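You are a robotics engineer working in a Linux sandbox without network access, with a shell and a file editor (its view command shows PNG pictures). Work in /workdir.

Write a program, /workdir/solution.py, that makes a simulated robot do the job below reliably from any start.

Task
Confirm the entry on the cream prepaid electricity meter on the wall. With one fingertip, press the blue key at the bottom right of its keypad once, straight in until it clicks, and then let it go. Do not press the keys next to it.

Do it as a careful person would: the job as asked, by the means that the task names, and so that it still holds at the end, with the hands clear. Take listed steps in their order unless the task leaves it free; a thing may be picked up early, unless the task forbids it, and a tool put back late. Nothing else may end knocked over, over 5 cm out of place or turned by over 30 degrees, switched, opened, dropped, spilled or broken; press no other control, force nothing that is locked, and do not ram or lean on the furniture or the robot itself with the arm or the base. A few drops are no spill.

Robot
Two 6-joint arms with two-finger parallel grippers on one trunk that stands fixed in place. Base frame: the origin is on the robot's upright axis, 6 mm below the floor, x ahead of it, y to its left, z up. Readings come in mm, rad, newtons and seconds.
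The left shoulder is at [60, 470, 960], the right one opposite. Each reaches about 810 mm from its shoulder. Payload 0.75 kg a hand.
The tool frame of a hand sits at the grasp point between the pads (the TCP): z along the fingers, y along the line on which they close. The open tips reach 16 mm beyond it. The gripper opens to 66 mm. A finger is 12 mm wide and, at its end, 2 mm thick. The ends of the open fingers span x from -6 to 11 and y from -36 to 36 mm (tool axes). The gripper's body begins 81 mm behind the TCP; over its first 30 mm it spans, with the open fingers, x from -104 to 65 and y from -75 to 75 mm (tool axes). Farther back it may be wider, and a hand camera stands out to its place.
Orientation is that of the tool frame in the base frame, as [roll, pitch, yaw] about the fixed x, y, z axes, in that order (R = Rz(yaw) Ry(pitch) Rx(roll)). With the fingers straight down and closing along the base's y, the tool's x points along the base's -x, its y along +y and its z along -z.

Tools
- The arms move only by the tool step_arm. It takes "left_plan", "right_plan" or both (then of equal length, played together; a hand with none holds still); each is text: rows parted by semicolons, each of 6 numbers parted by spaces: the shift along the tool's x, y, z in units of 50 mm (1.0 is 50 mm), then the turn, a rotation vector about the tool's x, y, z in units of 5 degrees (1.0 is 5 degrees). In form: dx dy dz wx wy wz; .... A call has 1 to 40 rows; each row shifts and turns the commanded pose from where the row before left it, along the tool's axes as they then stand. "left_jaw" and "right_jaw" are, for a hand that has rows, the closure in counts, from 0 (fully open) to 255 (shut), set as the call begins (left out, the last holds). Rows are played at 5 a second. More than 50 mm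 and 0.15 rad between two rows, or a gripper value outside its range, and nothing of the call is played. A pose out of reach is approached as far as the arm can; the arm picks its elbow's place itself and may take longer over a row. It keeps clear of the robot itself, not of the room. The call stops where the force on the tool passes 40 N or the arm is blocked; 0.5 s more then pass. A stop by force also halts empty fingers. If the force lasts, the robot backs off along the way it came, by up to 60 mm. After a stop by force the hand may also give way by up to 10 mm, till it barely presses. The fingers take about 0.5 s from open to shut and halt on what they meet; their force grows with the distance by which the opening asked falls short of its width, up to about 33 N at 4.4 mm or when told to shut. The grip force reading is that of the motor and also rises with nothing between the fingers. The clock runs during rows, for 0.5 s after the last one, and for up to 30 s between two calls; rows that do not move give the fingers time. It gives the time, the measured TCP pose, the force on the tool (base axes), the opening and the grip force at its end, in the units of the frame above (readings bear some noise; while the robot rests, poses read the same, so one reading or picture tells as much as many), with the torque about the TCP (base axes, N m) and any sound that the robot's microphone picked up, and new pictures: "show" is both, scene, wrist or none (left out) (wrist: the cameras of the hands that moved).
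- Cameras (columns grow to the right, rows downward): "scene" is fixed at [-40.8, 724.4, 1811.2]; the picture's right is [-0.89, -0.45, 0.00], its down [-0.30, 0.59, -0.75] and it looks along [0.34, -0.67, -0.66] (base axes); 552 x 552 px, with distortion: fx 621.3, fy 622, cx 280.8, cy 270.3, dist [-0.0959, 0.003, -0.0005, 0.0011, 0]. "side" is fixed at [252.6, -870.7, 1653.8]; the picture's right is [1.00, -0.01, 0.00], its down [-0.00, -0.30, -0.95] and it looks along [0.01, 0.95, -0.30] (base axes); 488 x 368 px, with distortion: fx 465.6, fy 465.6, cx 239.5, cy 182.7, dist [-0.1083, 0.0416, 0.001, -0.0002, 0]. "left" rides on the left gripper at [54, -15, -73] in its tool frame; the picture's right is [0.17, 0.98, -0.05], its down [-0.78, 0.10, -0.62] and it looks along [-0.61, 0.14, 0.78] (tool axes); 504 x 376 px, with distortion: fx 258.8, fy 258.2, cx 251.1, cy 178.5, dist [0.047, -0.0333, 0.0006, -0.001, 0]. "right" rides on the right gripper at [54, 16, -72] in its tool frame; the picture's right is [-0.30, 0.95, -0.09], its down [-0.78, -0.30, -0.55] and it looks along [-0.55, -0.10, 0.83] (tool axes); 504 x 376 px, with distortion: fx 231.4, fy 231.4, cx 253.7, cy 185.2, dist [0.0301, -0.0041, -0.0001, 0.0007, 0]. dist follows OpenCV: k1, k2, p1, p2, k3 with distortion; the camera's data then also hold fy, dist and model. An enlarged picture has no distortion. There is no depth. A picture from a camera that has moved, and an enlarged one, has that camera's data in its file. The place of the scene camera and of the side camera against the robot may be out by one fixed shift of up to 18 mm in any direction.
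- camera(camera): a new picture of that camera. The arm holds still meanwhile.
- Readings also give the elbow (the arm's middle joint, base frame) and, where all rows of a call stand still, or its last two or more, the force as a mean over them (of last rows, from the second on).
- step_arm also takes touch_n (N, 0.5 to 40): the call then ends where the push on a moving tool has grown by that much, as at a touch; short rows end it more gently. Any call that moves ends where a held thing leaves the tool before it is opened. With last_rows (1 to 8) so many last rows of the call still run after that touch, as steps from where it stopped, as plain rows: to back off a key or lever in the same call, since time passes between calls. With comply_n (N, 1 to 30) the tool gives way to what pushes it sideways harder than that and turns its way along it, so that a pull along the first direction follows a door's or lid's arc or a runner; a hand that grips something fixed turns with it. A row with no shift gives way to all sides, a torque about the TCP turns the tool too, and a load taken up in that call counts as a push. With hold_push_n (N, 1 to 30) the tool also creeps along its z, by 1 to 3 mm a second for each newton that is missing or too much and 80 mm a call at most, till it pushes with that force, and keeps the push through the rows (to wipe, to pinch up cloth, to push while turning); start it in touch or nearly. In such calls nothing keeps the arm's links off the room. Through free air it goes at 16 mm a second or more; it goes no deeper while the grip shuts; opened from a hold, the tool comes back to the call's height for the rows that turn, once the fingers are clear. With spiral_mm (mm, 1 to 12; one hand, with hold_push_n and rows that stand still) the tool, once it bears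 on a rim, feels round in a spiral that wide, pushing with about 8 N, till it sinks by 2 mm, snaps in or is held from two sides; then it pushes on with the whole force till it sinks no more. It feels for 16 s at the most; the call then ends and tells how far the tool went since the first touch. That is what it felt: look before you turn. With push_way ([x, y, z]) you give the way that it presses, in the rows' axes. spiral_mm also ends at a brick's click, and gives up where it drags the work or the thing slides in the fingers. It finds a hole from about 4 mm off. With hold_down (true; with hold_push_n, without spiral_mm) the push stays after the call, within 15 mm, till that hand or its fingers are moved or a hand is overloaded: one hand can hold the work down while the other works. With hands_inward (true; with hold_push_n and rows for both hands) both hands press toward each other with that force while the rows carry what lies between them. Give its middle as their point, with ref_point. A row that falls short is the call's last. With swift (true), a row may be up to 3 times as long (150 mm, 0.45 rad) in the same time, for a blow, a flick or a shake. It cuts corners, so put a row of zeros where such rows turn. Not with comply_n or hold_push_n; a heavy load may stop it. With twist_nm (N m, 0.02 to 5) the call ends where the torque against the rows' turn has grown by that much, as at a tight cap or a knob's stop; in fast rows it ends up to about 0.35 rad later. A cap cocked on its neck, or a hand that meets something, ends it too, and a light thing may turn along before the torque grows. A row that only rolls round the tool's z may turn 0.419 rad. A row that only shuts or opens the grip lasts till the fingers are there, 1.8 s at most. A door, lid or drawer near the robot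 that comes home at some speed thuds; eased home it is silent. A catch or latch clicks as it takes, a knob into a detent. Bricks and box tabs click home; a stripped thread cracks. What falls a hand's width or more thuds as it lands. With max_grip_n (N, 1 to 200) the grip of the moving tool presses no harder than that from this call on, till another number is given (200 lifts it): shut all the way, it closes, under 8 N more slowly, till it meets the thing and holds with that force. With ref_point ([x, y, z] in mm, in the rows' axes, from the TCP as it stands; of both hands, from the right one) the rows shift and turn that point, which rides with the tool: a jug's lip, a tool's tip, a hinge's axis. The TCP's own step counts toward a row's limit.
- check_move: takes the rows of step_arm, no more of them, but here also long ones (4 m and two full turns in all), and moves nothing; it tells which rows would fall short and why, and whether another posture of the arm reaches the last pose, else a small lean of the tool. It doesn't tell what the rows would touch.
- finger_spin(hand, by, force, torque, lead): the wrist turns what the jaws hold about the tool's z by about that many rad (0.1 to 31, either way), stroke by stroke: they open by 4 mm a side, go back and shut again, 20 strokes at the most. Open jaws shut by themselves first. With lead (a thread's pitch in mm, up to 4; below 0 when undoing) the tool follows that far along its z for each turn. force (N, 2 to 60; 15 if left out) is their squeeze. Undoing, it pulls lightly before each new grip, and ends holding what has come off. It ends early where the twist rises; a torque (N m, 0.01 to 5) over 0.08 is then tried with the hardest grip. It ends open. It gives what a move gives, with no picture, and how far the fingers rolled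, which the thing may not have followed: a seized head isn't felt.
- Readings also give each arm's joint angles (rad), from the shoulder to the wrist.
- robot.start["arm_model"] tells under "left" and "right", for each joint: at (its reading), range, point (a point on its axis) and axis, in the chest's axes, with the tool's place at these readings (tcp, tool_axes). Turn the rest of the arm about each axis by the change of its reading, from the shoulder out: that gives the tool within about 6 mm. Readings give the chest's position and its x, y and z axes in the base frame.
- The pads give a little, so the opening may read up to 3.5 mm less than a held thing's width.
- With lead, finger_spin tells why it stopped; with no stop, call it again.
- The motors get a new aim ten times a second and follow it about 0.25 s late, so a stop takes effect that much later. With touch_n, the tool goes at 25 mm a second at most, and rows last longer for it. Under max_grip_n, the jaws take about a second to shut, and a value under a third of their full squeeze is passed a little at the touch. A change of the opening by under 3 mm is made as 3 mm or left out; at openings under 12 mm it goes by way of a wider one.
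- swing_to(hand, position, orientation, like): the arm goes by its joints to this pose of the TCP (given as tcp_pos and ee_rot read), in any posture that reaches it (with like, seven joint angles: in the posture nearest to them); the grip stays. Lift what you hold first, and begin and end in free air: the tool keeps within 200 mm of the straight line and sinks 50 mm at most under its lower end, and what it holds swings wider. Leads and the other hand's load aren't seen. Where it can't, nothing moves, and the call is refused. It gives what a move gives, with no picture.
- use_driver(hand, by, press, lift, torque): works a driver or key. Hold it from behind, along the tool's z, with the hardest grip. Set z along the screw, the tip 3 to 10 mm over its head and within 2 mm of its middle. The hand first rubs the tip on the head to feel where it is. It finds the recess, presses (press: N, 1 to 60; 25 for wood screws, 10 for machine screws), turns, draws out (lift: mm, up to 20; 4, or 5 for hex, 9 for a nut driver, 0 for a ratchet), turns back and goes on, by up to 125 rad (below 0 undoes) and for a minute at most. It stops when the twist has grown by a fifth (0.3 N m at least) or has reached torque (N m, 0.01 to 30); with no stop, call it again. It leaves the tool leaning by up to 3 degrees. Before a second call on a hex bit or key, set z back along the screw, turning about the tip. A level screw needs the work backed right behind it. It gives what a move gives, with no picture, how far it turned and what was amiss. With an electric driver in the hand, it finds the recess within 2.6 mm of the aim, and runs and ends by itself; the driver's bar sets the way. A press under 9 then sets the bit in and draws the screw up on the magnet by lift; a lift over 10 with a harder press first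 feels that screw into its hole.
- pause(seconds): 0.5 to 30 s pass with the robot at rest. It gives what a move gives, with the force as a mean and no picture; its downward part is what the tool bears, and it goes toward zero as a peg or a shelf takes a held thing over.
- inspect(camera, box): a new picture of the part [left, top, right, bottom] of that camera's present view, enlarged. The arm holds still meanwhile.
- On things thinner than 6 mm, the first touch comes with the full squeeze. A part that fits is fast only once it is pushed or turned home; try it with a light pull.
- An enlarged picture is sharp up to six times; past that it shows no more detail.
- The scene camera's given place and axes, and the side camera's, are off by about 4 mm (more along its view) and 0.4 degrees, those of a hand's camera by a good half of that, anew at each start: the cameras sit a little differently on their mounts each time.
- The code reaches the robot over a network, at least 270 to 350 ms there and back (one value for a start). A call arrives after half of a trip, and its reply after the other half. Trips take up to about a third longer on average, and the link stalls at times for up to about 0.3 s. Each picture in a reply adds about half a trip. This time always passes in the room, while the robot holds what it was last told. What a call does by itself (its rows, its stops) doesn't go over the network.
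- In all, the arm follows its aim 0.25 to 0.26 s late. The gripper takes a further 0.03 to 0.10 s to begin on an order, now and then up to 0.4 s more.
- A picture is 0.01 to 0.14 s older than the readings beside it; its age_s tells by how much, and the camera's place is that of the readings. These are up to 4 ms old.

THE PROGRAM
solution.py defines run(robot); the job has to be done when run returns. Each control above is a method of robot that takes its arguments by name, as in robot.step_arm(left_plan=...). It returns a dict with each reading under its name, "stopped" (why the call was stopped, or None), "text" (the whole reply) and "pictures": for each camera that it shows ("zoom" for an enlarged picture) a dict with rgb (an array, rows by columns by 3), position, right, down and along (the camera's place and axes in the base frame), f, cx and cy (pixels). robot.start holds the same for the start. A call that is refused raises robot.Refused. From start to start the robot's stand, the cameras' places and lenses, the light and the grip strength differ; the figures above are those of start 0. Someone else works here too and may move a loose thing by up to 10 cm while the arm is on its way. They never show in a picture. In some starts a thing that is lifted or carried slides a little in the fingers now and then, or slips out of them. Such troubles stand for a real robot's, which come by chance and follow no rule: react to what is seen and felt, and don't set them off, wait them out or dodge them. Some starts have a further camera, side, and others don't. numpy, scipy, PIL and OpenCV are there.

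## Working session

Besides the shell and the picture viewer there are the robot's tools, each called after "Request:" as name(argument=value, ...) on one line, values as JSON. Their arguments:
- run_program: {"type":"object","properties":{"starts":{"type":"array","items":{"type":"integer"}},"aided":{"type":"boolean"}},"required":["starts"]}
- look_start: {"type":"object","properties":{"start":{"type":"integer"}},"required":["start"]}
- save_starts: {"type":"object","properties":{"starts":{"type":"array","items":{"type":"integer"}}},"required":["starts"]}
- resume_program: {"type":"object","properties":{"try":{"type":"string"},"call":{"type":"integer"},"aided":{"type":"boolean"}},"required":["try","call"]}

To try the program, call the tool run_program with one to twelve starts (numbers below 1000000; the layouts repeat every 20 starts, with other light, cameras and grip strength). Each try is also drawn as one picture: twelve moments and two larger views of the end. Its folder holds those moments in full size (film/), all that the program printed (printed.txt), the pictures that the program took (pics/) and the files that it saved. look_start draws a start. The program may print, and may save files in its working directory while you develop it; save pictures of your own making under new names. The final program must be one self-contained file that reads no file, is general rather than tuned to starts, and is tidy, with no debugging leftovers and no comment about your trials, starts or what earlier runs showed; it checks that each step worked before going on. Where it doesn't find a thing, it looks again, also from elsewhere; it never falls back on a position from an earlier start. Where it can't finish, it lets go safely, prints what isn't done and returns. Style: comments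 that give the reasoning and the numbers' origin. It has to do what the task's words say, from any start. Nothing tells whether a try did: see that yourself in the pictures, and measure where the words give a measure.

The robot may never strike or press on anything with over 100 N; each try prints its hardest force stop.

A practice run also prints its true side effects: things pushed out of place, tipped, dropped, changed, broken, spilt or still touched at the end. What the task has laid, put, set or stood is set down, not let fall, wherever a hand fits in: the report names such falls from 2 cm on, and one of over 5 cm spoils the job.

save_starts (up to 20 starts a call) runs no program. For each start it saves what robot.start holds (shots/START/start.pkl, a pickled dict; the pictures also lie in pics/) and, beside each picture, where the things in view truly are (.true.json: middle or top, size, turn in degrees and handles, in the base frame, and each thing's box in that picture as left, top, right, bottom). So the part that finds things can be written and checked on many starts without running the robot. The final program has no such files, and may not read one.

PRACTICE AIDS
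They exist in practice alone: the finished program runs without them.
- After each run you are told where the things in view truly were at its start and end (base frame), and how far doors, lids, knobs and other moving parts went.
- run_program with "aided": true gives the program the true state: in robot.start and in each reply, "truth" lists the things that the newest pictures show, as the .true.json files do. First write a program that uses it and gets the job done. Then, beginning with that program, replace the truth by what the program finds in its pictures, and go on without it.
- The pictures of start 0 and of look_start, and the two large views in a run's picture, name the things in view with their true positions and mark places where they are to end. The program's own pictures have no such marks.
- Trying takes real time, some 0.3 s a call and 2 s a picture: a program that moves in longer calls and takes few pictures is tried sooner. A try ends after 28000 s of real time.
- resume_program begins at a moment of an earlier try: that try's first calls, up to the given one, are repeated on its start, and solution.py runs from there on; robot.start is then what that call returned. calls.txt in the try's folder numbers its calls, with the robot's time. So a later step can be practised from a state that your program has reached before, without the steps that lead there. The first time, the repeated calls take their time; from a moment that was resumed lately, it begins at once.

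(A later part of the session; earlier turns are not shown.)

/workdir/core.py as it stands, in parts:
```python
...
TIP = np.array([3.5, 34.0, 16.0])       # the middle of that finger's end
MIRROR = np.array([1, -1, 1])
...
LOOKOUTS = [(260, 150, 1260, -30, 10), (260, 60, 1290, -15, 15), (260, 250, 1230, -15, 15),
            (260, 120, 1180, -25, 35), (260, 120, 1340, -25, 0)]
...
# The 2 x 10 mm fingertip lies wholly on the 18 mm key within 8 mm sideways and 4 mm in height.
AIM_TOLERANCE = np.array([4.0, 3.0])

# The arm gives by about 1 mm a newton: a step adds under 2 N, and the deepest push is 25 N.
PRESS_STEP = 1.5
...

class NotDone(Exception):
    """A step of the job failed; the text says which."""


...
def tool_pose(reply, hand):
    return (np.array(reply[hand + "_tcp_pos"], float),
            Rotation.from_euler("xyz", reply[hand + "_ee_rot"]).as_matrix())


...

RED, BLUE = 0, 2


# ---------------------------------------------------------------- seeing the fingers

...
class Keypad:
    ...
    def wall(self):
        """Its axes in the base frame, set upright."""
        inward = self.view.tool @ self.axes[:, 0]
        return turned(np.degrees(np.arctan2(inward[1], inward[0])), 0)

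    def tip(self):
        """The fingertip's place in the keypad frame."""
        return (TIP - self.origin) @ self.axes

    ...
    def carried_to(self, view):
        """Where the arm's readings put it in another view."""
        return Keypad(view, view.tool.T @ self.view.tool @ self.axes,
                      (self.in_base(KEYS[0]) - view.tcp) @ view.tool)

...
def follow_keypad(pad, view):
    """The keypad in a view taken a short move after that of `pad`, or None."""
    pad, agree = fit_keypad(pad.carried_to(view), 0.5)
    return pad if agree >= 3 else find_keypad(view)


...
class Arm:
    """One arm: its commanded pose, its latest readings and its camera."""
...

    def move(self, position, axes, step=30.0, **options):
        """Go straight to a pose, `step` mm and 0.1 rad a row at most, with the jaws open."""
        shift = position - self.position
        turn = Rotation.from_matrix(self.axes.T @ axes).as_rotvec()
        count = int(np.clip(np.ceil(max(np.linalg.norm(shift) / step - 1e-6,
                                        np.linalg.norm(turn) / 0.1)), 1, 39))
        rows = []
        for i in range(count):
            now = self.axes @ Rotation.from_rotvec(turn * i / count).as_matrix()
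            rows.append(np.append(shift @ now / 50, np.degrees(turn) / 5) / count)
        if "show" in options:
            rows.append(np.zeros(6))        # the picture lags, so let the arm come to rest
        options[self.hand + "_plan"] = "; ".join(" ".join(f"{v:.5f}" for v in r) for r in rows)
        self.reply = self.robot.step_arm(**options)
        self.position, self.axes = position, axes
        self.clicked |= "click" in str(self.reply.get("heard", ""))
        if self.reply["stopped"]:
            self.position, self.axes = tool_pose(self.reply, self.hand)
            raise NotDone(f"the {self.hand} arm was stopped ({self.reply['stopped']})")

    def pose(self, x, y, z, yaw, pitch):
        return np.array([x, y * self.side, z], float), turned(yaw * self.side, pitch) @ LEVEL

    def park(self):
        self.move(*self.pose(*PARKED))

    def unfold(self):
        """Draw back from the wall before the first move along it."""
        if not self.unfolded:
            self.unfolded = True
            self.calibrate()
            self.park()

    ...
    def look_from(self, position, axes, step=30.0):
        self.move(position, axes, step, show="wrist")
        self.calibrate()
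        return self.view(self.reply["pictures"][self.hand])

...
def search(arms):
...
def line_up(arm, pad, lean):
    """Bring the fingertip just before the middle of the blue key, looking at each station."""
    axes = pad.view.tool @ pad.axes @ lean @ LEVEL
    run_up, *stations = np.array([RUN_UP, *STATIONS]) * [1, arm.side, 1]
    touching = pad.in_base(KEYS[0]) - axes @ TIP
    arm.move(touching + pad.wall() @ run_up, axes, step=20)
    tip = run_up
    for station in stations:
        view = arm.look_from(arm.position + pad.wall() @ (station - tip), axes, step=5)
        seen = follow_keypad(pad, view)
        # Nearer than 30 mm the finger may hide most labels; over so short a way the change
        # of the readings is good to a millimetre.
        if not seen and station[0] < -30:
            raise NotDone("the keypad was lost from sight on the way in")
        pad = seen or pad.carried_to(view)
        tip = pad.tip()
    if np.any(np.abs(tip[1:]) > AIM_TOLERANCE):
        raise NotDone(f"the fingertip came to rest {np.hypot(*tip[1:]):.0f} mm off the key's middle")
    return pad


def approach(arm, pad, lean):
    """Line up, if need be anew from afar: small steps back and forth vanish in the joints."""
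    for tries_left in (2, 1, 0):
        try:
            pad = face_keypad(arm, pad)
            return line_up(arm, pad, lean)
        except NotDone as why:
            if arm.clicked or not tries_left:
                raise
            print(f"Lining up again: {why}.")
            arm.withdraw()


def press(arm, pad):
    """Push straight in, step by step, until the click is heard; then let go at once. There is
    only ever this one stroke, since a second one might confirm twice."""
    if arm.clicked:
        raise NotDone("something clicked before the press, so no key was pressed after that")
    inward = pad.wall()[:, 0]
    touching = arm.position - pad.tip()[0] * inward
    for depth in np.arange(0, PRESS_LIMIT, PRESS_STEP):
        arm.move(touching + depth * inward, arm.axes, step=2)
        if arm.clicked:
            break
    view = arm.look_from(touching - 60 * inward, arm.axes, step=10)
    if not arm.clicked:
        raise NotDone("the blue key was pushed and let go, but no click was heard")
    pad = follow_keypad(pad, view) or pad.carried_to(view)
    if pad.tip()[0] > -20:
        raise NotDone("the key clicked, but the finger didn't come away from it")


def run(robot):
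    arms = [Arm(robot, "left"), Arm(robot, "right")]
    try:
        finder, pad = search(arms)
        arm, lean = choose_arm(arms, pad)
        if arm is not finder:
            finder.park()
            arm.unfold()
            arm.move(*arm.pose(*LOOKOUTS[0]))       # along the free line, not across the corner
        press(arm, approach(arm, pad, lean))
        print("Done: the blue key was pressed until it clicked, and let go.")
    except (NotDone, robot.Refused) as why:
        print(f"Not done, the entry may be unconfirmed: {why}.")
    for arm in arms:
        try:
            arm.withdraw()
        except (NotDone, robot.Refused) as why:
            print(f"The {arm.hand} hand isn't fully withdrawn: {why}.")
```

View /workdir/runs/005_start5/film.png

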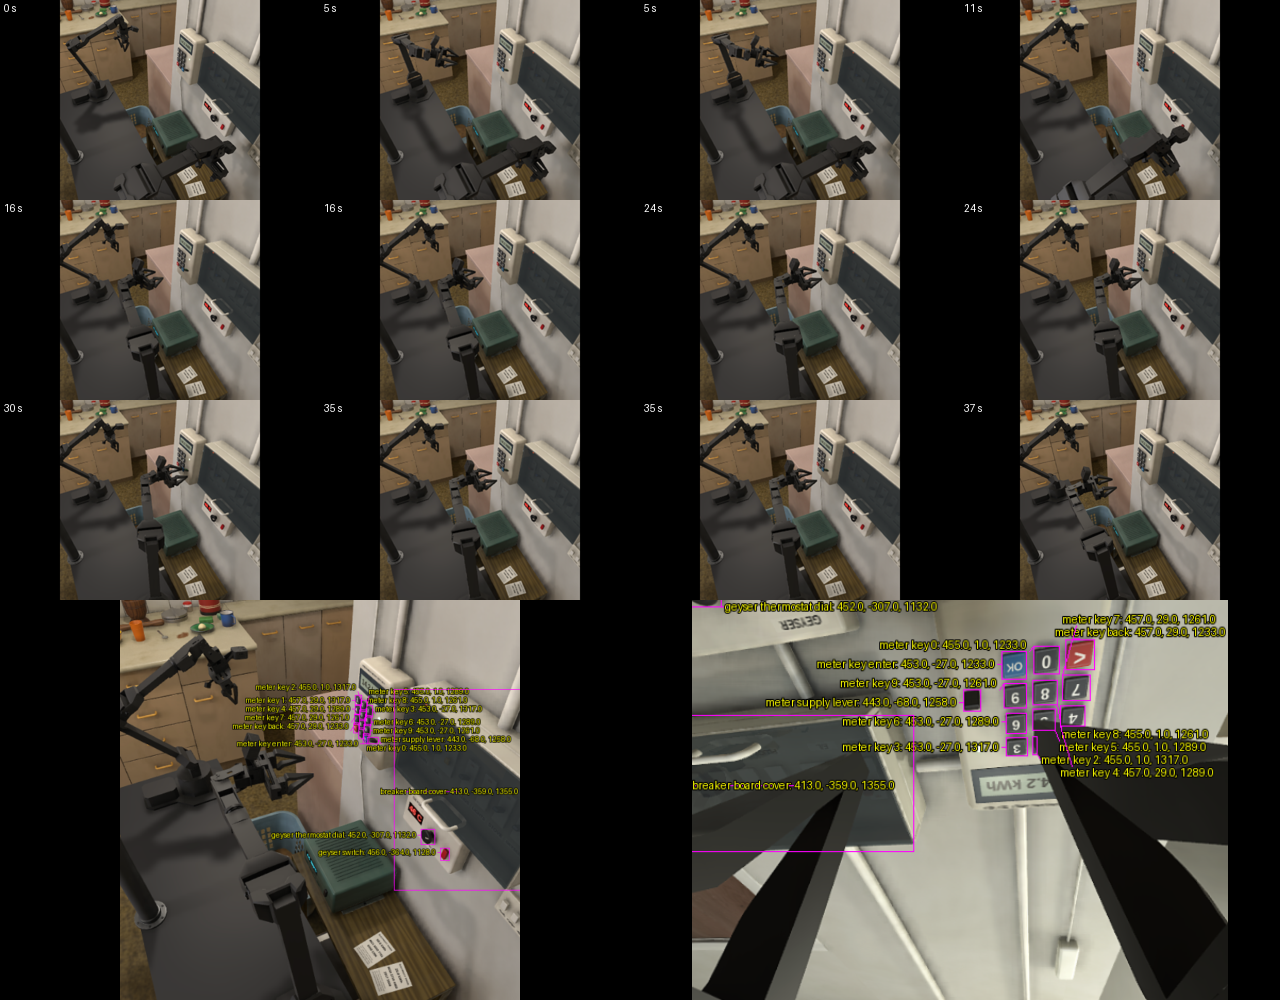

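```bash
cd /workdir; python3 - <<'E'
s=open('core.py').read()
def rep(a,b):
    global s
    assert s.count(a)==1,a
    s=s.replace(a,b)
def between(a,b,new):
    global s
    i=s.index(a);j=s.index(b,i) if b else len(s)
    s=s[:i]+new+s[j:]
between('# The arm gives by about','class NotDone','''# How far past the key's face a stroke is aimed. The arm gives by about 1 mm a newton, so the
# first depth is the key's 3 mm of travel and some 7 N; the others serve for a stiff key.
PRESS_DEPTHS = (10.0, 17.0, 26.0)

RED, BLUE = 0, 2                        # colour channels
REST = np.zeros(6)                      # a row that stands still


''')
rep('''RED, BLUE = 0, 2


# ---''','# ---')
between('    def move(self','    def pose(self','''    def rows_to(self, position, axes, step):
        """Rows of at most `step` mm and 0.1 rad that lead straight to this new commanded pose."""
        shift = position - self.position
        turn = Rotation.from_matrix(self.axes.T @ axes).as_rotvec()
        count = int(np.clip(np.ceil(max(np.linalg.norm(shift) / step,
                                        np.linalg.norm(turn) / 0.1)), 1, 39))
        rows = []
        for i in range(count):
            now = self.axes @ Rotation.from_rotvec(turn * i / count).as_matrix()
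            rows.append(np.append(shift @ now / 50, np.degrees(turn) / 5) / count)
        self.position, self.axes = position, axes
        return rows

    def play(self, rows, show="none"):
        plan = "; ".join(" ".join(f"{value:.5f}" for value in row) for row in rows)
        self.reply = self.robot.step_arm(
            show=show, **{self.hand + "_plan": plan, self.hand + "_jaw": 0})
        self.clicked |= "click" in str(self.reply.get("heard", ""))
        # Where a move falls short, the next one sets out from where the arm has got to.
        if self.reply["stopped"] or "out of reach" in self.reply["text"]:
            self.position, self.axes = tool_pose(self.reply, self.hand)
        if self.reply["stopped"]:
            raise NotDone(f"the {self.hand} arm was stopped ({self.reply['stopped']})")

    def move(self, position, axes, step=30.0):
        self.play(self.rows_to(position, axes, step))

''')
rep('''        self.move(position, axes, step, show="wrist")
''','''        # The picture is older than the readings, so let the arm come to rest first.
        self.play(self.rows_to(position, axes, step) + [REST], show="wrist")
''')
between('    if np.any(np.abs(tip[1:])','def approach','''        if arm.clicked:
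            raise NotDone("something clicked on the way in, so no key was pressed after that")
    miss = tip - stations[-1]
    if np.any(np.abs(miss) > AIM_TOLERANCE):
        raise NotDone(f"the fingertip came to rest {np.linalg.norm(miss):.0f} mm off its aim")
    return pad


''')
rep('''AIM_TOLERANCE = np.array([4.0, 3.0])''','''AIM_TOLERANCE = np.array([5.0, 4.0, 3.0])''')
between('def press(','def run','''def press(arm, pad, depth):
    """One stroke straight in and out again, in a single call so that the key is never held
    down while the program waits for the robot. Tells whether the key clicked."""
    inward, axes = pad.wall()[:, 0], arm.axes
    touching = arm.position - pad.tip()[0] * inward
    clear = touching - 60 * inward
    try:
        arm.play(arm.rows_to(touching + depth * inward, axes, step=2.5) + [REST]
                 + arm.rows_to(clear, axes, step=10))
    except NotDone as why:
        print(f"The stroke ended early: {why}.")
    view = arm.look_from(clear, axes, step=10)
    pad = follow_keypad(pad, view) or pad.carried_to(view)
    if pad.tip()[0] > -20:
        raise NotDone("the finger didn't come away from the key")
    return arm.clicked


def confirm_entry(arms):
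    finder, pad = search(arms)
    arm, lean = choose_arm(arms, pad)
    if arm is not finder:
        finder.park()
        arm.unfold()
        arm.move(*arm.pose(*LOOKOUTS[0]))       # keep off the wall until before the meter
    # A key that hasn't clicked has confirmed nothing, so only then does a firmer stroke follow.
    for depth in PRESS_DEPTHS:
        pad = approach(arm, pad, lean)
        if press(arm, pad, depth):
            return
    raise NotDone("the blue key was pushed and let go, but no click was heard")


''')
between('        finder, pad = search(arms)\n        arm, lean','        print("Done','        confirm_entry(arms)\n')
open('core.py','w').write(s)
E
cat > dev.py <<'E'


import pickle
np.set_printoptions(precision=1,suppress=True,linewidth=200)
_run=run;_LOG=[]
_play=Arm.play
def _m(self,rows,show="none"):
    try: _play(self,rows,show)
    finally:
        r=self.reply;h=self.hand;_LOG.append((h,self.position,self.axes,r));F=np.array(r[h+'_contact_force'])
        print(len(_LOG),h[0],'t',r['time_s'],'cmd',self.position,'err',tool_pose(r,h)[0]-self.position,'F',F,round(np.linalg.norm(F)),r.get('heard',''),r['stopped'] or '',[l for l in r['text'].split('\n') if 'reach' in l] or '',file=_F)
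Arm.play=_m
_fit=fit_keypad
def fit_keypad(g,s):
    p,n=_fit(g,s);print('      fit',n,'tip',p.tip(),'guess',g.tip(),file=_F);return p,n
_ch=choose_arm
def choose_arm(a,p):
    arm,lean=_ch(a,p);print(arm.hand,Rotation.from_matrix(lean).as_euler('yzx',degrees=True)[:2]);return arm,lean
_pr=press
def press(arm,pad,depth):
    print('tip',pad.tip(),'idle',(TIP*MIRROR-pad.origin)@pad.axes,'mount',len(arm.mount_errors),np.median(arm.mount_errors,axis=0) if arm.mount_errors else None,np.ptp(arm.mount_errors,axis=0) if arm.mount_errors else None);n=len(_LOG)
    try: return _pr(arm,pad,depth)
    finally: print('maxF',max(round(np.linalg.norm(l[3][l[0]+'_contact_force'])) for l in _LOG),[l[3]['heard'] for l in _LOG if 'heard' in l[3]])
def run(robot):
    global _F
    _F=open('detail.txt','w')
    try:_run(robot)
    finally: pickle.dump((robot.start,_LOG),open('log.pkl','wb'));_F.close()
E
cat core.py dev.py > solution.py; python3 -c "import solution"; tail -20 core.py
```

```text
    # A key that hasn't clicked has confirmed nothing, so only then does a firmer stroke follow.
    for depth in PRESS_DEPTHS:
        pad = approach(arm, pad, lean)
        if press(arm, pad, depth):
            return
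    raise NotDone("the blue key was pushed and let go, but no click was heard")


def run(robot):
    arms = [Arm(robot, "left"), Arm(robot, "right")]
    try:
        confirm_entry(arms)
        print("Done: the blue key was pressed until it clicked, and let go.")
    except (NotDone, robot.Refused) as why:
        print(f"Not done, the entry may be unconfirmed: {why}.")
    for arm in arms:
        try:
            arm.withdraw()
        except (NotDone, robot.Refused) as why:
            print(f"The {arm.hand} hand isn't fully withdrawn: {why}.")
```

Request:
run_program(starts=[101,102,103,104,106,108,109,111,112,113,115,116])

```text
start 101: the program ran to its end; ended at 27 s after 11 calls; force stops 1, the hardest at 40 N; side effects: none; picture: runs/006_start101/film.png
truly, at the start (base frame, mm): meter key enter middle [454.0, -2.0, 1225.0], slid to -0.0 (shut 0.0, open 3.0); meter key 0 middle [456.0, 26.0, 1225.0], slid to -0.0 (shut 0.0, open 3.0); meter key 9 middle [454.0, -2.0, 1253.0], slid to -0.0 (shut 0.0, open 3.0); sink light switch middle [471.0, -499.0, 1122.0], turned to 16.0 degrees (shut 0.0, open 16.0); room light switch middle [468.0, -529.0, 1122.0], turned to 16.0 degrees (shut 0.0, open 16.0); store light switch middle [465.0, -559.0, 1122.0], turned to 16.0 degrees (shut 0.0, open 16.0); geyser switch middle [454.0, -339.0, 1120.0], turned to 0.0 degrees (shut 0.0, open 16.0); geyser thermostat dial middle [450.0, -282.0, 1124.0], turned to 60.0 degrees (shut 0.0, open 180.0); 25 unit token slip middle [322.0, -406.0, 722.0], its own corners [[282.0, -359.0, 721.0], [265.0, -427.0, 721.0], [362.0, -452.0, 721.0], [379.0, -384.0, 721.0]], 100% lying open; 50 unit token slip middle [330.0, -316.0, 722.0], its own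 corners [[279.0, -284.0, 721.0], [282.0, -353.0, 721.0], [382.0, -348.0, 721.0], [379.0, -279.0, 721.0]], 100% lying open; breaker board cover middle [411.0, -333.0, 1347.0], turned to 0.0 degrees (shut 0.0, open 110.0); rice dispenser knob middle [693.0, 359.0, 1119.0], turned to 0.0 degrees (shut 0.0, open 180.0)
truly, at the end (base frame, mm): meter key enter middle [454.0, -2.0, 1225.0], slid to -0.0 (shut 0.0, open 3.0); meter key 0 middle [456.0, 26.0, 1225.0], slid to -0.0 (shut 0.0, open 3.0); meter key 9 middle [454.0, -2.0, 1253.0], slid to -0.0 (shut 0.0, open 3.0); meter supply lever middle [444.0, -43.0, 1249.0], turned to 50.0 degrees (shut 0.0, open 50.0); sink light switch middle [471.0, -499.0, 1122.0], turned to 16.0 degrees (shut 0.0, open 16.0); room light switch middle [468.0, -529.0, 1122.0], turned to 16.0 degrees (shut 0.0, open 16.0); meter key 6 middle [454.0, -2.0, 1281.0], slid to -0.0 (shut 0.0, open 3.0); meter key 8 middle [456.0, 26.0, 1253.0], slid to -0.0 (shut 0.0, open 3.0); store light switch middle [465.0, -559.0, 1122.0], turned to 16.0 degrees (shut 0.0, open 16.0); meter key 5 middle [456.0, 26.0, 1281.0], slid to -0.0 (shut 0.0, open 3.0); meter key 3 middle [454.0, -2.0, 1309.0], slid to -0.0 (shut 0.0, open 3.0); meter key back middle [459.0, 54.0, 1225.0], slid to -0.0 (shut 0.0, open 3.0); meter key 7 middle [459.0, 54.0, 1253.0], slid to -0.0 (shut 0.0, open 3.0); geyser switch middle [454.0, -339.0, 1120.0], turned to 0.0 degrees (shut 0.0, open 16.0); meter key 2 middle [456.0, 26.0, 1309.0], slid to -0.0 (shut 0.0, open 3.0); meter key 4 middle [459.0, 54.0, 1281.0], slid to -0.0 (shut 0.0, open 3.0)
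truly, parts that move: meter key enter slides from 0 (shut) to 3 (open) mm: -0 at the start, -0 to 3 on the way, -0 at the end; meter key 0 slides from 0 (shut) to 3 (open) mm: -0 at the start, -0 to -0 on the way, -0 at the end; meter key 9 slides from 0 (shut) to 3 (open) mm: -0 at the start, -0 to -0 on the way, -0 at the end; sink light switch turns from 0 (shut) to 16 (open) degrees: 16 at the start, 16 to 16 on the way, 16 at the end; room light switch turns from 0 (shut) to 16 (open) degrees: 16 at the start, 16 to 16 on the way, 16 at the end; store light switch turns from 0 (shut) to 16 (open) degrees: 16 at the start, 16 to 16 on the way, 16 at the end; geyser switch turns from 0 (shut) to 16 (open) degrees: 0 at the start, 0 to 0 on the way, 0 at the end; geyser thermostat dial turns from 0 (shut) to 180 (open) degrees: 60 at the start, 60 to 60 on the way, 60 at the end
left [-1. -4.]
tip [-6.2 -0.5  0. ] idle [-10.6 -68.3  -0.8] mount 7 [0.4 0.7 0.8] [0.8 0.6 0.4]
The stroke ended early: the left arm was stopped (stopped in row 8 (left hand): the force on the tool passed its limit at 40 N (the readings are from after the stop); the commanded pose is now the measured one).
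maxF 26 ['click']
Done: the blue key was pressed until it clicked, and let go.

start 102: the program ran to its end; ended at 26 s after 11 calls; force stops 1, the hardest at 40 N; side effects: none; picture: runs/006_start102/film.png
truly, at the start (base frame, mm): meter key enter middle [494.0, 23.0, 1233.0], slid to -0.0 (shut 0.0, open 3.0); meter key 0 middle [493.0, 51.0, 1233.0], slid to -0.0 (shut 0.0, open 3.0); meter key 9 middle [494.0, 23.0, 1261.0], slid to -0.0 (shut 0.0, open 3.0); sink light switch middle [564.0, -470.0, 1131.0], turned to 16.0 degrees (shut 0.0, open 16.0); room light switch middle [565.0, -500.0, 1131.0], turned to 16.0 degrees (shut 0.0, open 16.0); store light switch middle [566.0, -530.0, 1131.0], turned to 16.0 degrees (shut 0.0, open 16.0); geyser switch middle [530.0, -313.0, 1128.0], turned to 0.0 degrees (shut 0.0, open 16.0); geyser thermostat dial middle [521.0, -256.0, 1132.0], turned to 60.0 degrees (shut 0.0, open 180.0); breaker board cover middle [487.0, -311.0, 1355.0], turned to 0.0 degrees (shut 0.0, open 110.0); rice dispenser knob middle [692.0, 407.0, 1127.0], turned to 0.0 degrees (shut 0.0, open 180.0); meter key back middle [493.0, 79.0, 1233.0], slid to -0.0 (shut 0.0, open 3.0); 25 unit token slip middle [407.0, -393.0, 730.0], its own corners [[362.0, -351.0, 729.0], [353.0, -421.0, 729.0], [452.0, -434.0, 729.0], [461.0, -365.0, 729.0]], 100% lying open; meter key 7 middle [493.0, 79.0, 1261.0], slid to -0.0 (shut 0.0, open 3.0)
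truly, at the end (base frame, mm): meter key enter middle [494.0, 23.0, 1233.0], slid to -0.0 (shut 0.0, open 3.0); meter key 0 middle [493.0, 51.0, 1233.0], slid to -0.0 (shut 0.0, open 3.0); meter key 9 middle [494.0, 23.0, 1261.0], slid to -0.0 (shut 0.0, open 3.0); meter supply lever middle [488.0, -19.0, 1258.0], turned to 50.0 degrees (shut 0.0, open 50.0); meter key 6 middle [494.0, 23.0, 1289.0], slid to -0.0 (shut 0.0, open 3.0); meter key 8 middle [493.0, 51.0, 1261.0], slid to -0.0 (shut 0.0, open 3.0); meter key 5 middle [493.0, 51.0, 1289.0], slid to -0.0 (shut 0.0, open 3.0); meter key back middle [493.0, 79.0, 1233.0], slid to -0.0 (shut 0.0, open 3.0); meter key 3 middle [494.0, 23.0, 1317.0], slid to -0.0 (shut 0.0, open 3.0); meter key 7 middle [493.0, 79.0, 1261.0], slid to -0.0 (shut 0.0, open 3.0); meter key 2 middle [493.0, 51.0, 1317.0], slid to -0.0 (shut 0.0, open 3.0); meter key 4 middle [493.0, 79.0, 1289.0], slid to -0.0 (shut 0.0, open 3.0); meter key 1 middle [493.0, 79.0, 1317.0], slid to -0.0 (shut 0.0, open 3.0); sink light switch middle [564.0, -470.0, 1131.0], turned to 16.0 degrees (shut 0.0, open 16.0); room light switch middle [565.0, -500.0, 1131.0], turned to 16.0 degrees (shut 0.0, open 16.0); store light switch middle [566.0, -530.0, 1131.0], turned to 16.0 degrees (shut 0.0, open 16.0)
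truly, parts that move: meter key enter slides from 0 (shut) to 3 (open) mm: -0 at the start, -0 to 3 on the way, -0 at the end; meter key 0 slides from 0 (shut) to 3 (open) mm: -0 at the start, -0 to -0 on the way, -0 at the end; meter key 9 slides from 0 (shut) to 3 (open) mm: -0 at the start, -0 to -0 on the way, -0 at the end; sink light switch turns from 0 (shut) to 16 (open) degrees: 16 at the start, 16 to 16 on the way, 16 at the end; room light switch turns from 0 (shut) to 16 (open) degrees: 16 at the start, 16 to 16 on the way, 16 at the end; store light switch turns from 0 (shut) to 16 (open) degrees: 16 at the start, 16 to 16 on the way, 16 at the end; geyser switch turns from 0 (shut) to 16 (open) degrees: 0 at the start, 0 to 0 on the way, 0 at the end; geyser thermostat dial turns from 0 (shut) to 180 (open) degrees: 60 at the start, 60 to 60 on the way, 60 at the end
left [ -4. -10.]
tip [-6.9 -1.6 -0.5] idle [-20.  -68.4  -0.3] mount 6 [ 0.6 -2.7 -2.3] [0.8 0.7 0.6]
The stroke ended early: the left arm was stopped (stopped in row 9 (left hand): the force on the tool passed its limit at 40 N (the readings are from after the stop); the commanded pose is now the measured one).
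maxF 24 ['click']
Done: the blue key was pressed until it clicked, and let go.

start 103: the program ran to its end; ended at 26 s after 11 calls; force stops 0; side effects: none; picture: runs/006_start103/film.png
truly, at the start (base frame, mm): meter key enter middle [452.0, 27.0, 1222.0], slid to -0.0 (shut 0.0, open 3.0); meter key 0 middle [452.0, 55.0, 1222.0], slid to -0.0 (shut 0.0, open 3.0); meter key 9 middle [452.0, 27.0, 1250.0], slid to -0.0 (shut 0.0, open 3.0); sink light switch middle [502.0, -468.0, 1120.0], turned to 16.0 degrees (shut 0.0, open 16.0); room light switch middle [501.0, -498.0, 1120.0], turned to 16.0 degrees (shut 0.0, open 16.0); store light switch middle [500.0, -528.0, 1120.0], turned to 16.0 degrees (shut 0.0, open 16.0); geyser thermostat dial middle [467.0, -252.0, 1122.0], turned to 60.0 degrees (shut 0.0, open 180.0); breaker board cover middle [431.0, -306.0, 1344.0], turned to 0.0 degrees (shut 0.0, open 110.0); rice dispenser knob middle [666.0, 403.0, 1116.0], turned to 0.0 degrees (shut 0.0, open 180.0); meter key back middle [453.0, 83.0, 1222.0], slid to -0.0 (shut 0.0, open 3.0); meter key 7 middle [453.0, 83.0, 1250.0], slid to -0.0 (shut 0.0, open 3.0); meter key 4 middle [453.0, 83.0, 1278.0], slid to -0.0 (shut 0.0, open 3.0); meter key 1 middle [453.0, 83.0, 1306.0], slid to -0.0 (shut 0.0, open 3.0); meter key 8 middle [452.0, 55.0, 1250.0], slid to -0.0 (shut 0.0, open 3.0); 25 unit token slip middle [348.0, -384.0, 719.0], its own corners [[305.0, -341.0, 719.0], [292.0, -410.0, 719.0], [390.0, -428.0, 719.0], [403.0, -359.0, 719.0]], 100% lying open
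truly, at the end (base frame, mm): meter key enter middle [452.0, 27.0, 1222.0], slid to -0.0 (shut 0.0, open 3.0); meter key 0 middle [452.0, 55.0, 1222.0], slid to -0.0 (shut 0.0, open 3.0); meter key 9 middle [452.0, 27.0, 1250.0], slid to -0.0 (shut 0.0, open 3.0); meter supply lever middle [444.0, -15.0, 1247.0], turned to 50.0 degrees (shut 0.0, open 50.0); sink light switch middle [502.0, -468.0, 1120.0], turned to 16.0 degrees (shut 0.0, open 16.0); room light switch middle [501.0, -498.0, 1120.0], turned to 16.0 degrees (shut 0.0, open 16.0); store light switch middle [500.0, -528.0, 1120.0], turned to 16.0 degrees (shut 0.0, open 16.0); meter key 6 middle [452.0, 27.0, 1278.0], slid to -0.0 (shut 0.0, open 3.0); meter key 8 middle [452.0, 55.0, 1250.0], slid to -0.0 (shut 0.0, open 3.0); meter key 5 middle [452.0, 55.0, 1278.0], slid to -0.0 (shut 0.0, open 3.0); meter key back middle [453.0, 83.0, 1222.0], slid to -0.0 (shut 0.0, open 3.0); meter key 3 middle [452.0, 27.0, 1306.0], slid to -0.0 (shut 0.0, open 3.0); meter key 7 middle [453.0, 83.0, 1250.0], slid to -0.0 (shut 0.0, open 3.0); meter key 2 middle [452.0, 55.0, 1306.0], slid to -0.0 (shut 0.0, open 3.0); meter key 4 middle [453.0, 83.0, 1278.0], slid to -0.0 (shut 0.0, open 3.0); meter key 1 middle [453.0, 83.0, 1306.0], slid to -0.0 (shut 0.0, open 3.0)
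truly, parts that move: meter key enter slides from 0 (shut) to 3 (open) mm: -0 at the start, -0 to -0 on the way, -0 at the end; meter key 0 slides from 0 (shut) to 3 (open) mm: -0 at the start, -0 to -0 on the way, -0 at the end; meter key 9 slides from 0 (shut) to 3 (open) mm: -0 at the start, -0 to -0 on the way, -0 at the end; sink light switch turns from 0 (shut) to 16 (open) degrees: 16 at the start, 16 to 16 on the way, 16 at the end; room light switch turns from 0 (shut) to 16 (open) degrees: 16 at the start, 16 to 16 on the way, 16 at the end; store light switch turns from 0 (shut) to 16 (open) degrees: 16 at the start, 16 to 16 on the way, 16 at the end; geyser thermostat dial turns from 0 (shut) to 180 (open) degrees: 60 at the start, 60 to 60 on the way, 60 at the end; breaker board cover turns from 0 (shut) to 110 (open) degrees: 0 at the start, 0 to 0 on the way, 0 at the end
left [ 0. -4.]
tip [-4.8 -0.3 -1. ] idle [-11.  -68.   -2.6] mount 6 [ 0.8  0.9 -0.1] [0.6 0.3 0.3]
maxF 23 ['click']
Done: the blue key was pressed until it clicked, and let go.

start 104: the program ran to its end; ended at 35 s after 14 calls; force stops 0; side effects: none; picture: runs/006_start104/film.png
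truly, at the start (base frame, mm): meter key enter middle [484.0, -24.0, 1231.0], slid to -0.0 (shut 0.0, open 3.0); meter key 0 middle [486.0, 4.0, 1231.0], slid to -0.0 (shut 0.0, open 3.0); meter key 9 middle [484.0, -24.0, 1259.0], slid to -0.0 (shut 0.0, open 3.0); sink light switch middle [517.0, -520.0, 1128.0], turned to 16.0 degrees (shut 0.0, open 16.0); geyser switch middle [495.0, -361.0, 1125.0], turned to 0.0 degrees (shut 0.0, open 16.0); room light switch middle [515.0, -550.0, 1128.0], turned to 16.0 degrees (shut 0.0, open 16.0); store light switch middle [514.0, -580.0, 1128.0], turned to 16.0 degrees (shut 0.0, open 16.0); geyser thermostat dial middle [490.0, -303.0, 1130.0], turned to 60.0 degrees (shut 0.0, open 180.0); breaker board cover middle [452.0, -356.0, 1353.0], turned to 0.0 degrees (shut 0.0, open 110.0); 25 unit token slip middle [366.0, -431.0, 727.0], its own corners [[325.0, -387.0, 727.0], [310.0, -455.0, 727.0], [407.0, -476.0, 727.0], [422.0, -408.0, 727.0]], 100% lying open
truly, at the end (base frame, mm): meter key enter middle [484.0, -24.0, 1231.0], slid to -0.0 (shut 0.0, open 3.0); meter key 0 middle [486.0, 4.0, 1231.0], slid to -0.0 (shut 0.0, open 3.0); meter key 9 middle [484.0, -24.0, 1259.0], slid to -0.0 (shut 0.0, open 3.0); meter supply lever middle [476.0, -65.0, 1255.0], turned to 50.0 degrees (shut 0.0, open 50.0); meter key 8 middle [486.0, 4.0, 1259.0], slid to -0.0 (shut 0.0, open 3.0); meter key 6 middle [484.0, -24.0, 1287.0], slid to -0.0 (shut 0.0, open 3.0); meter key back middle [488.0, 32.0, 1231.0], slid to -0.0 (shut 0.0, open 3.0); meter key 5 middle [486.0, 4.0, 1287.0], slid to -0.0 (shut 0.0, open 3.0); meter key 7 middle [488.0, 32.0, 1259.0], slid to -0.0 (shut 0.0, open 3.0); meter key 3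 middle [484.0, -24.0, 1315.0], slid to -0.0 (shut 0.0, open 3.0); meter key 4 middle [488.0, 32.0, 1287.0], slid to -0.0 (shut 0.0, open 3.0); meter key 2 middle [486.0, 4.0, 1315.0], slid to -0.0 (shut 0.0, open 3.0); meter key 1 middle [488.0, 32.0, 1315.0], slid to -0.0 (shut 0.0, open 3.0); geyser thermostat dial middle [490.0, -303.0, 1130.0], turned to 60.0 degrees (shut 0.0, open 180.0); breaker board cover middle [452.0, -356.0, 1353.0], turned to 0.0 degrees (shut 0.0, open 110.0); geyser switch middle [495.0, -361.0, 1125.0], turned to 0.0 degrees (shut 0.0, open 16.0)
truly, parts that move: meter key enter slides from 0 (shut) to 3 (open) mm: -0 at the start, -0 to -0 on the way, -0 at the end; meter key 0 slides from 0 (shut) to 3 (open) mm: -0 at the start, -0 to -0 on the way, -0 at the end; meter key 9 slides from 0 (shut) to 3 (open) mm: -0 at the start, -0 to -0 on the way, -0 at the end; sink light switch turns from 0 (shut) to 16 (open) degrees: 16 at the start, 16 to 16 on the way, 16 at the end; geyser switch turns from 0 (shut) to 16 (open) degrees: 0 at the start, 0 to 0 on the way, 0 at the end; room light switch turns from 0 (shut) to 16 (open) degrees: 16 at the start, 16 to 16 on the way, 16 at the end; store light switch turns from 0 (shut) to 16 (open) degrees: 16 at the start, 16 to 16 on the way, 16 at the end; geyser thermostat dial turns from 0 (shut) to 180 (open) degrees: 60 at the start, 60 to 60 on the way, 60 at the end
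right [-1. -4.]
tip [-5.5  1.  -1. ] idle [-11.3 -66.7   0. ] mount 6 [-0.5 -0.1 -0.3] [0.2 0.4 0.4]
maxF 27 ['click']
Done: the blue key was pressed until it clicked, and let go.

start 106: the program ran to its end; ended at 37 s after 14 calls; force stops 0; side effects: none; picture: runs/006_start106/film.png
truly, at the start (base frame, mm): meter key enter middle [500.0, -33.0, 1232.0], slid to -0.0 (shut 0.0, open 3.0); meter key 0 middle [503.0, -5.0, 1232.0], slid to -0.0 (shut 0.0, open 3.0); meter key 9 middle [500.0, -33.0, 1260.0], slid to -0.0 (shut 0.0, open 3.0); sink light switch middle [510.0, -531.0, 1130.0], turned to 16.0 degrees (shut 0.0, open 16.0); geyser switch middle [496.0, -370.0, 1127.0], turned to 0.0 degrees (shut 0.0, open 16.0); room light switch middle [507.0, -560.0, 1130.0], turned to 16.0 degrees (shut 0.0, open 16.0); store light switch middle [504.0, -590.0, 1130.0], turned to 16.0 degrees (shut 0.0, open 16.0); geyser thermostat dial middle [493.0, -313.0, 1131.0], turned to 60.0 degrees (shut 0.0, open 180.0); breaker board cover middle [453.0, -364.0, 1354.0], turned to 0.0 degrees (shut 0.0, open 110.0); 25 unit token slip middle [363.0, -435.0, 729.0], its own corners [[324.0, -388.0, 728.0], [306.0, -456.0, 728.0], [403.0, -482.0, 728.0], [421.0, -414.0, 728.0]], 100% lying open
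truly, at the end (base frame, mm): meter key enter middle [500.0, -33.0, 1232.0], slid to -0.0 (shut 0.0, open 3.0); meter key 0 middle [503.0, -5.0, 1232.0], slid to -0.0 (shut 0.0, open 3.0); meter key 9 middle [500.0, -33.0, 1260.0], slid to -0.0 (shut 0.0, open 3.0); meter supply lever middle [489.0, -74.0, 1257.0], turned to 50.0 degrees (shut 0.0, open 50.0); meter key 6 middle [500.0, -33.0, 1288.0], slid to -0.0 (shut 0.0, open 3.0); meter key 8 middle [503.0, -5.0, 1260.0], slid to -0.0 (shut 0.0, open 3.0); meter key 5 middle [503.0, -5.0, 1288.0], slid to -0.0 (shut 0.0, open 3.0); meter key back middle [506.0, 23.0, 1232.0], slid to -0.0 (shut 0.0, open 3.0); meter key 3 middle [500.0, -33.0, 1316.0], slid to -0.0 (shut 0.0, open 3.0); meter key 7 middle [506.0, 23.0, 1260.0], slid to -0.0 (shut 0.0, open 3.0); meter key 2 middle [503.0, -5.0, 1316.0], slid to -0.0 (shut 0.0, open 3.0); meter key 4 middle [506.0, 23.0, 1288.0], slid to -0.0 (shut 0.0, open 3.0); meter key 1 middle [506.0, 23.0, 1316.0], slid to -0.0 (shut 0.0, open 3.0); geyser thermostat dial middle [493.0, -313.0, 1131.0], turned to 60.0 degrees (shut 0.0, open 180.0); breaker board cover middle [453.0, -364.0, 1354.0], turned to 0.0 degrees (shut 0.0, open 110.0); geyser switch middle [496.0, -370.0, 1127.0], turned to 0.0 degrees (shut 0.0, open 16.0)
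truly, parts that move: meter key enter slides from 0 (shut) to 3 (open) mm: -0 at the start, -0 to -0 on the way, -0 at the end; meter key 0 slides from 0 (shut) to 3 (open) mm: -0 at the start, -0 to -0 on the way, -0 at the end; meter key 9 slides from 0 (shut) to 3 (open) mm: -0 at the start, -0 to -0 on the way, -0 at the end; sink light switch turns from 0 (shut) to 16 (open) degrees: 16 at the start, 16 to 16 on the way, 16 at the end; geyser switch turns from 0 (shut) to 16 (open) degrees: 0 at the start, 0 to 0 on the way, 0 at the end; room light switch turns from 0 (shut) to 16 (open) degrees: 16 at the start, 16 to 16 on the way, 16 at the end; store light switch turns from 0 (shut) to 16 (open) degrees: 16 at the start, 16 to 16 on the way, 16 at the end; geyser thermostat dial turns from 0 (shut) to 180 (open) degrees: 60 at the start, 60 to 60 on the way, 60 at the end
right [-1. -4.]
tip [-5.4 -1.1  0.6] idle [-10.7 -68.9   2.2] mount 6 [-2.7  0.3 -1.7] [0.7 0.1 0.3]
maxF 27 ['click']
Done: the blue key was pressed until it clicked, and let go.

start 108: the program ran to its end; ended at 36 s after 14 calls; force stops 1, the hardest at 40 N; side effects: none; picture: runs/006_start108/film.png
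truly, at the start (base frame, mm): meter key enter middle [532.0, -17.0, 1217.0], slid to -0.0 (shut 0.0, open 3.0); meter key 0 middle [531.0, 11.0, 1217.0], slid to -0.0 (shut 0.0, open 3.0); meter key 9 middle [532.0, -17.0, 1245.0], slid to -0.0 (shut 0.0, open 3.0); geyser switch middle [576.0, -351.0, 1112.0], turned to 0.0 degrees (shut 0.0, open 16.0); breaker board cover middle [533.0, -351.0, 1339.0], turned to 0.0 degrees (shut 0.0, open 110.0); sink light switch middle [614.0, -508.0, 1114.0], turned to 16.0 degrees (shut 0.0, open 16.0); geyser thermostat dial middle [565.0, -294.0, 1116.0], turned to 60.0 degrees (shut 0.0, open 180.0); room light switch middle [615.0, -538.0, 1114.0], turned to 16.0 degrees (shut 0.0, open 16.0); store light switch middle [616.0, -568.0, 1114.0], turned to 16.0 degrees (shut 0.0, open 16.0); rice dispenser knob middle [723.0, 372.0, 1111.0], turned to 0.0 degrees (shut 0.0, open 180.0)
truly, at the end (base frame, mm): meter key enter middle [532.0, -17.0, 1217.0], slid to -0.0 (shut 0.0, open 3.0); meter key 0 middle [531.0, 11.0, 1217.0], slid to -0.0 (shut 0.0, open 3.0); meter key 9 middle [532.0, -17.0, 1245.0], slid to -0.0 (shut 0.0, open 3.0); meter supply lever middle [528.0, -59.0, 1241.0], turned to 50.0 degrees (shut 0.0, open 50.0); meter key 8 middle [531.0, 11.0, 1245.0], slid to -0.0 (shut 0.0, open 3.0); meter key 6 middle [532.0, -17.0, 1273.0], slid to -0.0 (shut 0.0, open 3.0); meter key 5 middle [531.0, 11.0, 1273.0], slid to -0.0 (shut 0.0, open 3.0); meter key back middle [530.0, 39.0, 1217.0], slid to -0.0 (shut 0.0, open 3.0); meter key 7 middle [530.0, 39.0, 1245.0], slid to -0.0 (shut 0.0, open 3.0); meter key 3 middle [532.0, -17.0, 1301.0], slid to -0.0 (shut 0.0, open 3.0); meter key 4 middle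 [530.0, 39.0, 1273.0], slid to -0.0 (shut 0.0, open 3.0); meter key 2 middle [531.0, 11.0, 1301.0], slid to -0.0 (shut 0.0, open 3.0); meter key 1 middle [530.0, 39.0, 1301.0], slid to -0.0 (shut 0.0, open 3.0); geyser thermostat dial middle [565.0, -294.0, 1116.0], turned to 60.0 degrees (shut 0.0, open 180.0); breaker board cover middle [533.0, -351.0, 1339.0], turned to 0.0 degrees (shut 0.0, open 110.0)
truly, parts that move: meter key enter slides from 0 (shut) to 3 (open) mm: -0 at the start, -0 to 3 on the way, -0 at the end; meter key 0 slides from 0 (shut) to 3 (open) mm: -0 at the start, -0 to -0 on the way, -0 at the end; meter key 9 slides from 0 (shut) to 3 (open) mm: -0 at the start, -0 to -0 on the way, -0 at the end; geyser switch turns from 0 (shut) to 16 (open) degrees: 0 at the start, 0 to 0 on the way, 0 at the end; breaker board cover turns from 0 (shut) to 110 (open) degrees: 0 at the start, 0 to 0 on the way, 0 at the end; sink light switch turns from 0 (shut) to 16 (open) degrees: 16 at the start, 16 to 16 on the way, 16 at the end; geyser thermostat dial turns from 0 (shut) to 180 (open) degrees: 60 at the start, 60 to 60 on the way, 60 at the end; room light switch turns from 0 (shut) to 16 (open) degrees: 16 at the start, 16 to 16 on the way, 16 at the end
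right [ 0. -4.]
tip [-5.4  0.6 -1.1] idle [-10.9 -67.1  -0.1] mount 5 [-1.6  0.1  1.6] [0.5 0.3 0.4]
The stroke ended early: the right arm was stopped (stopped in row 8 (right hand): the force on the tool passed its limit at 40 N (the readings are from after the stop); the commanded pose is now the measured one).
maxF 25 ['click']
Done: the blue key was pressed until it clicked, and let go.

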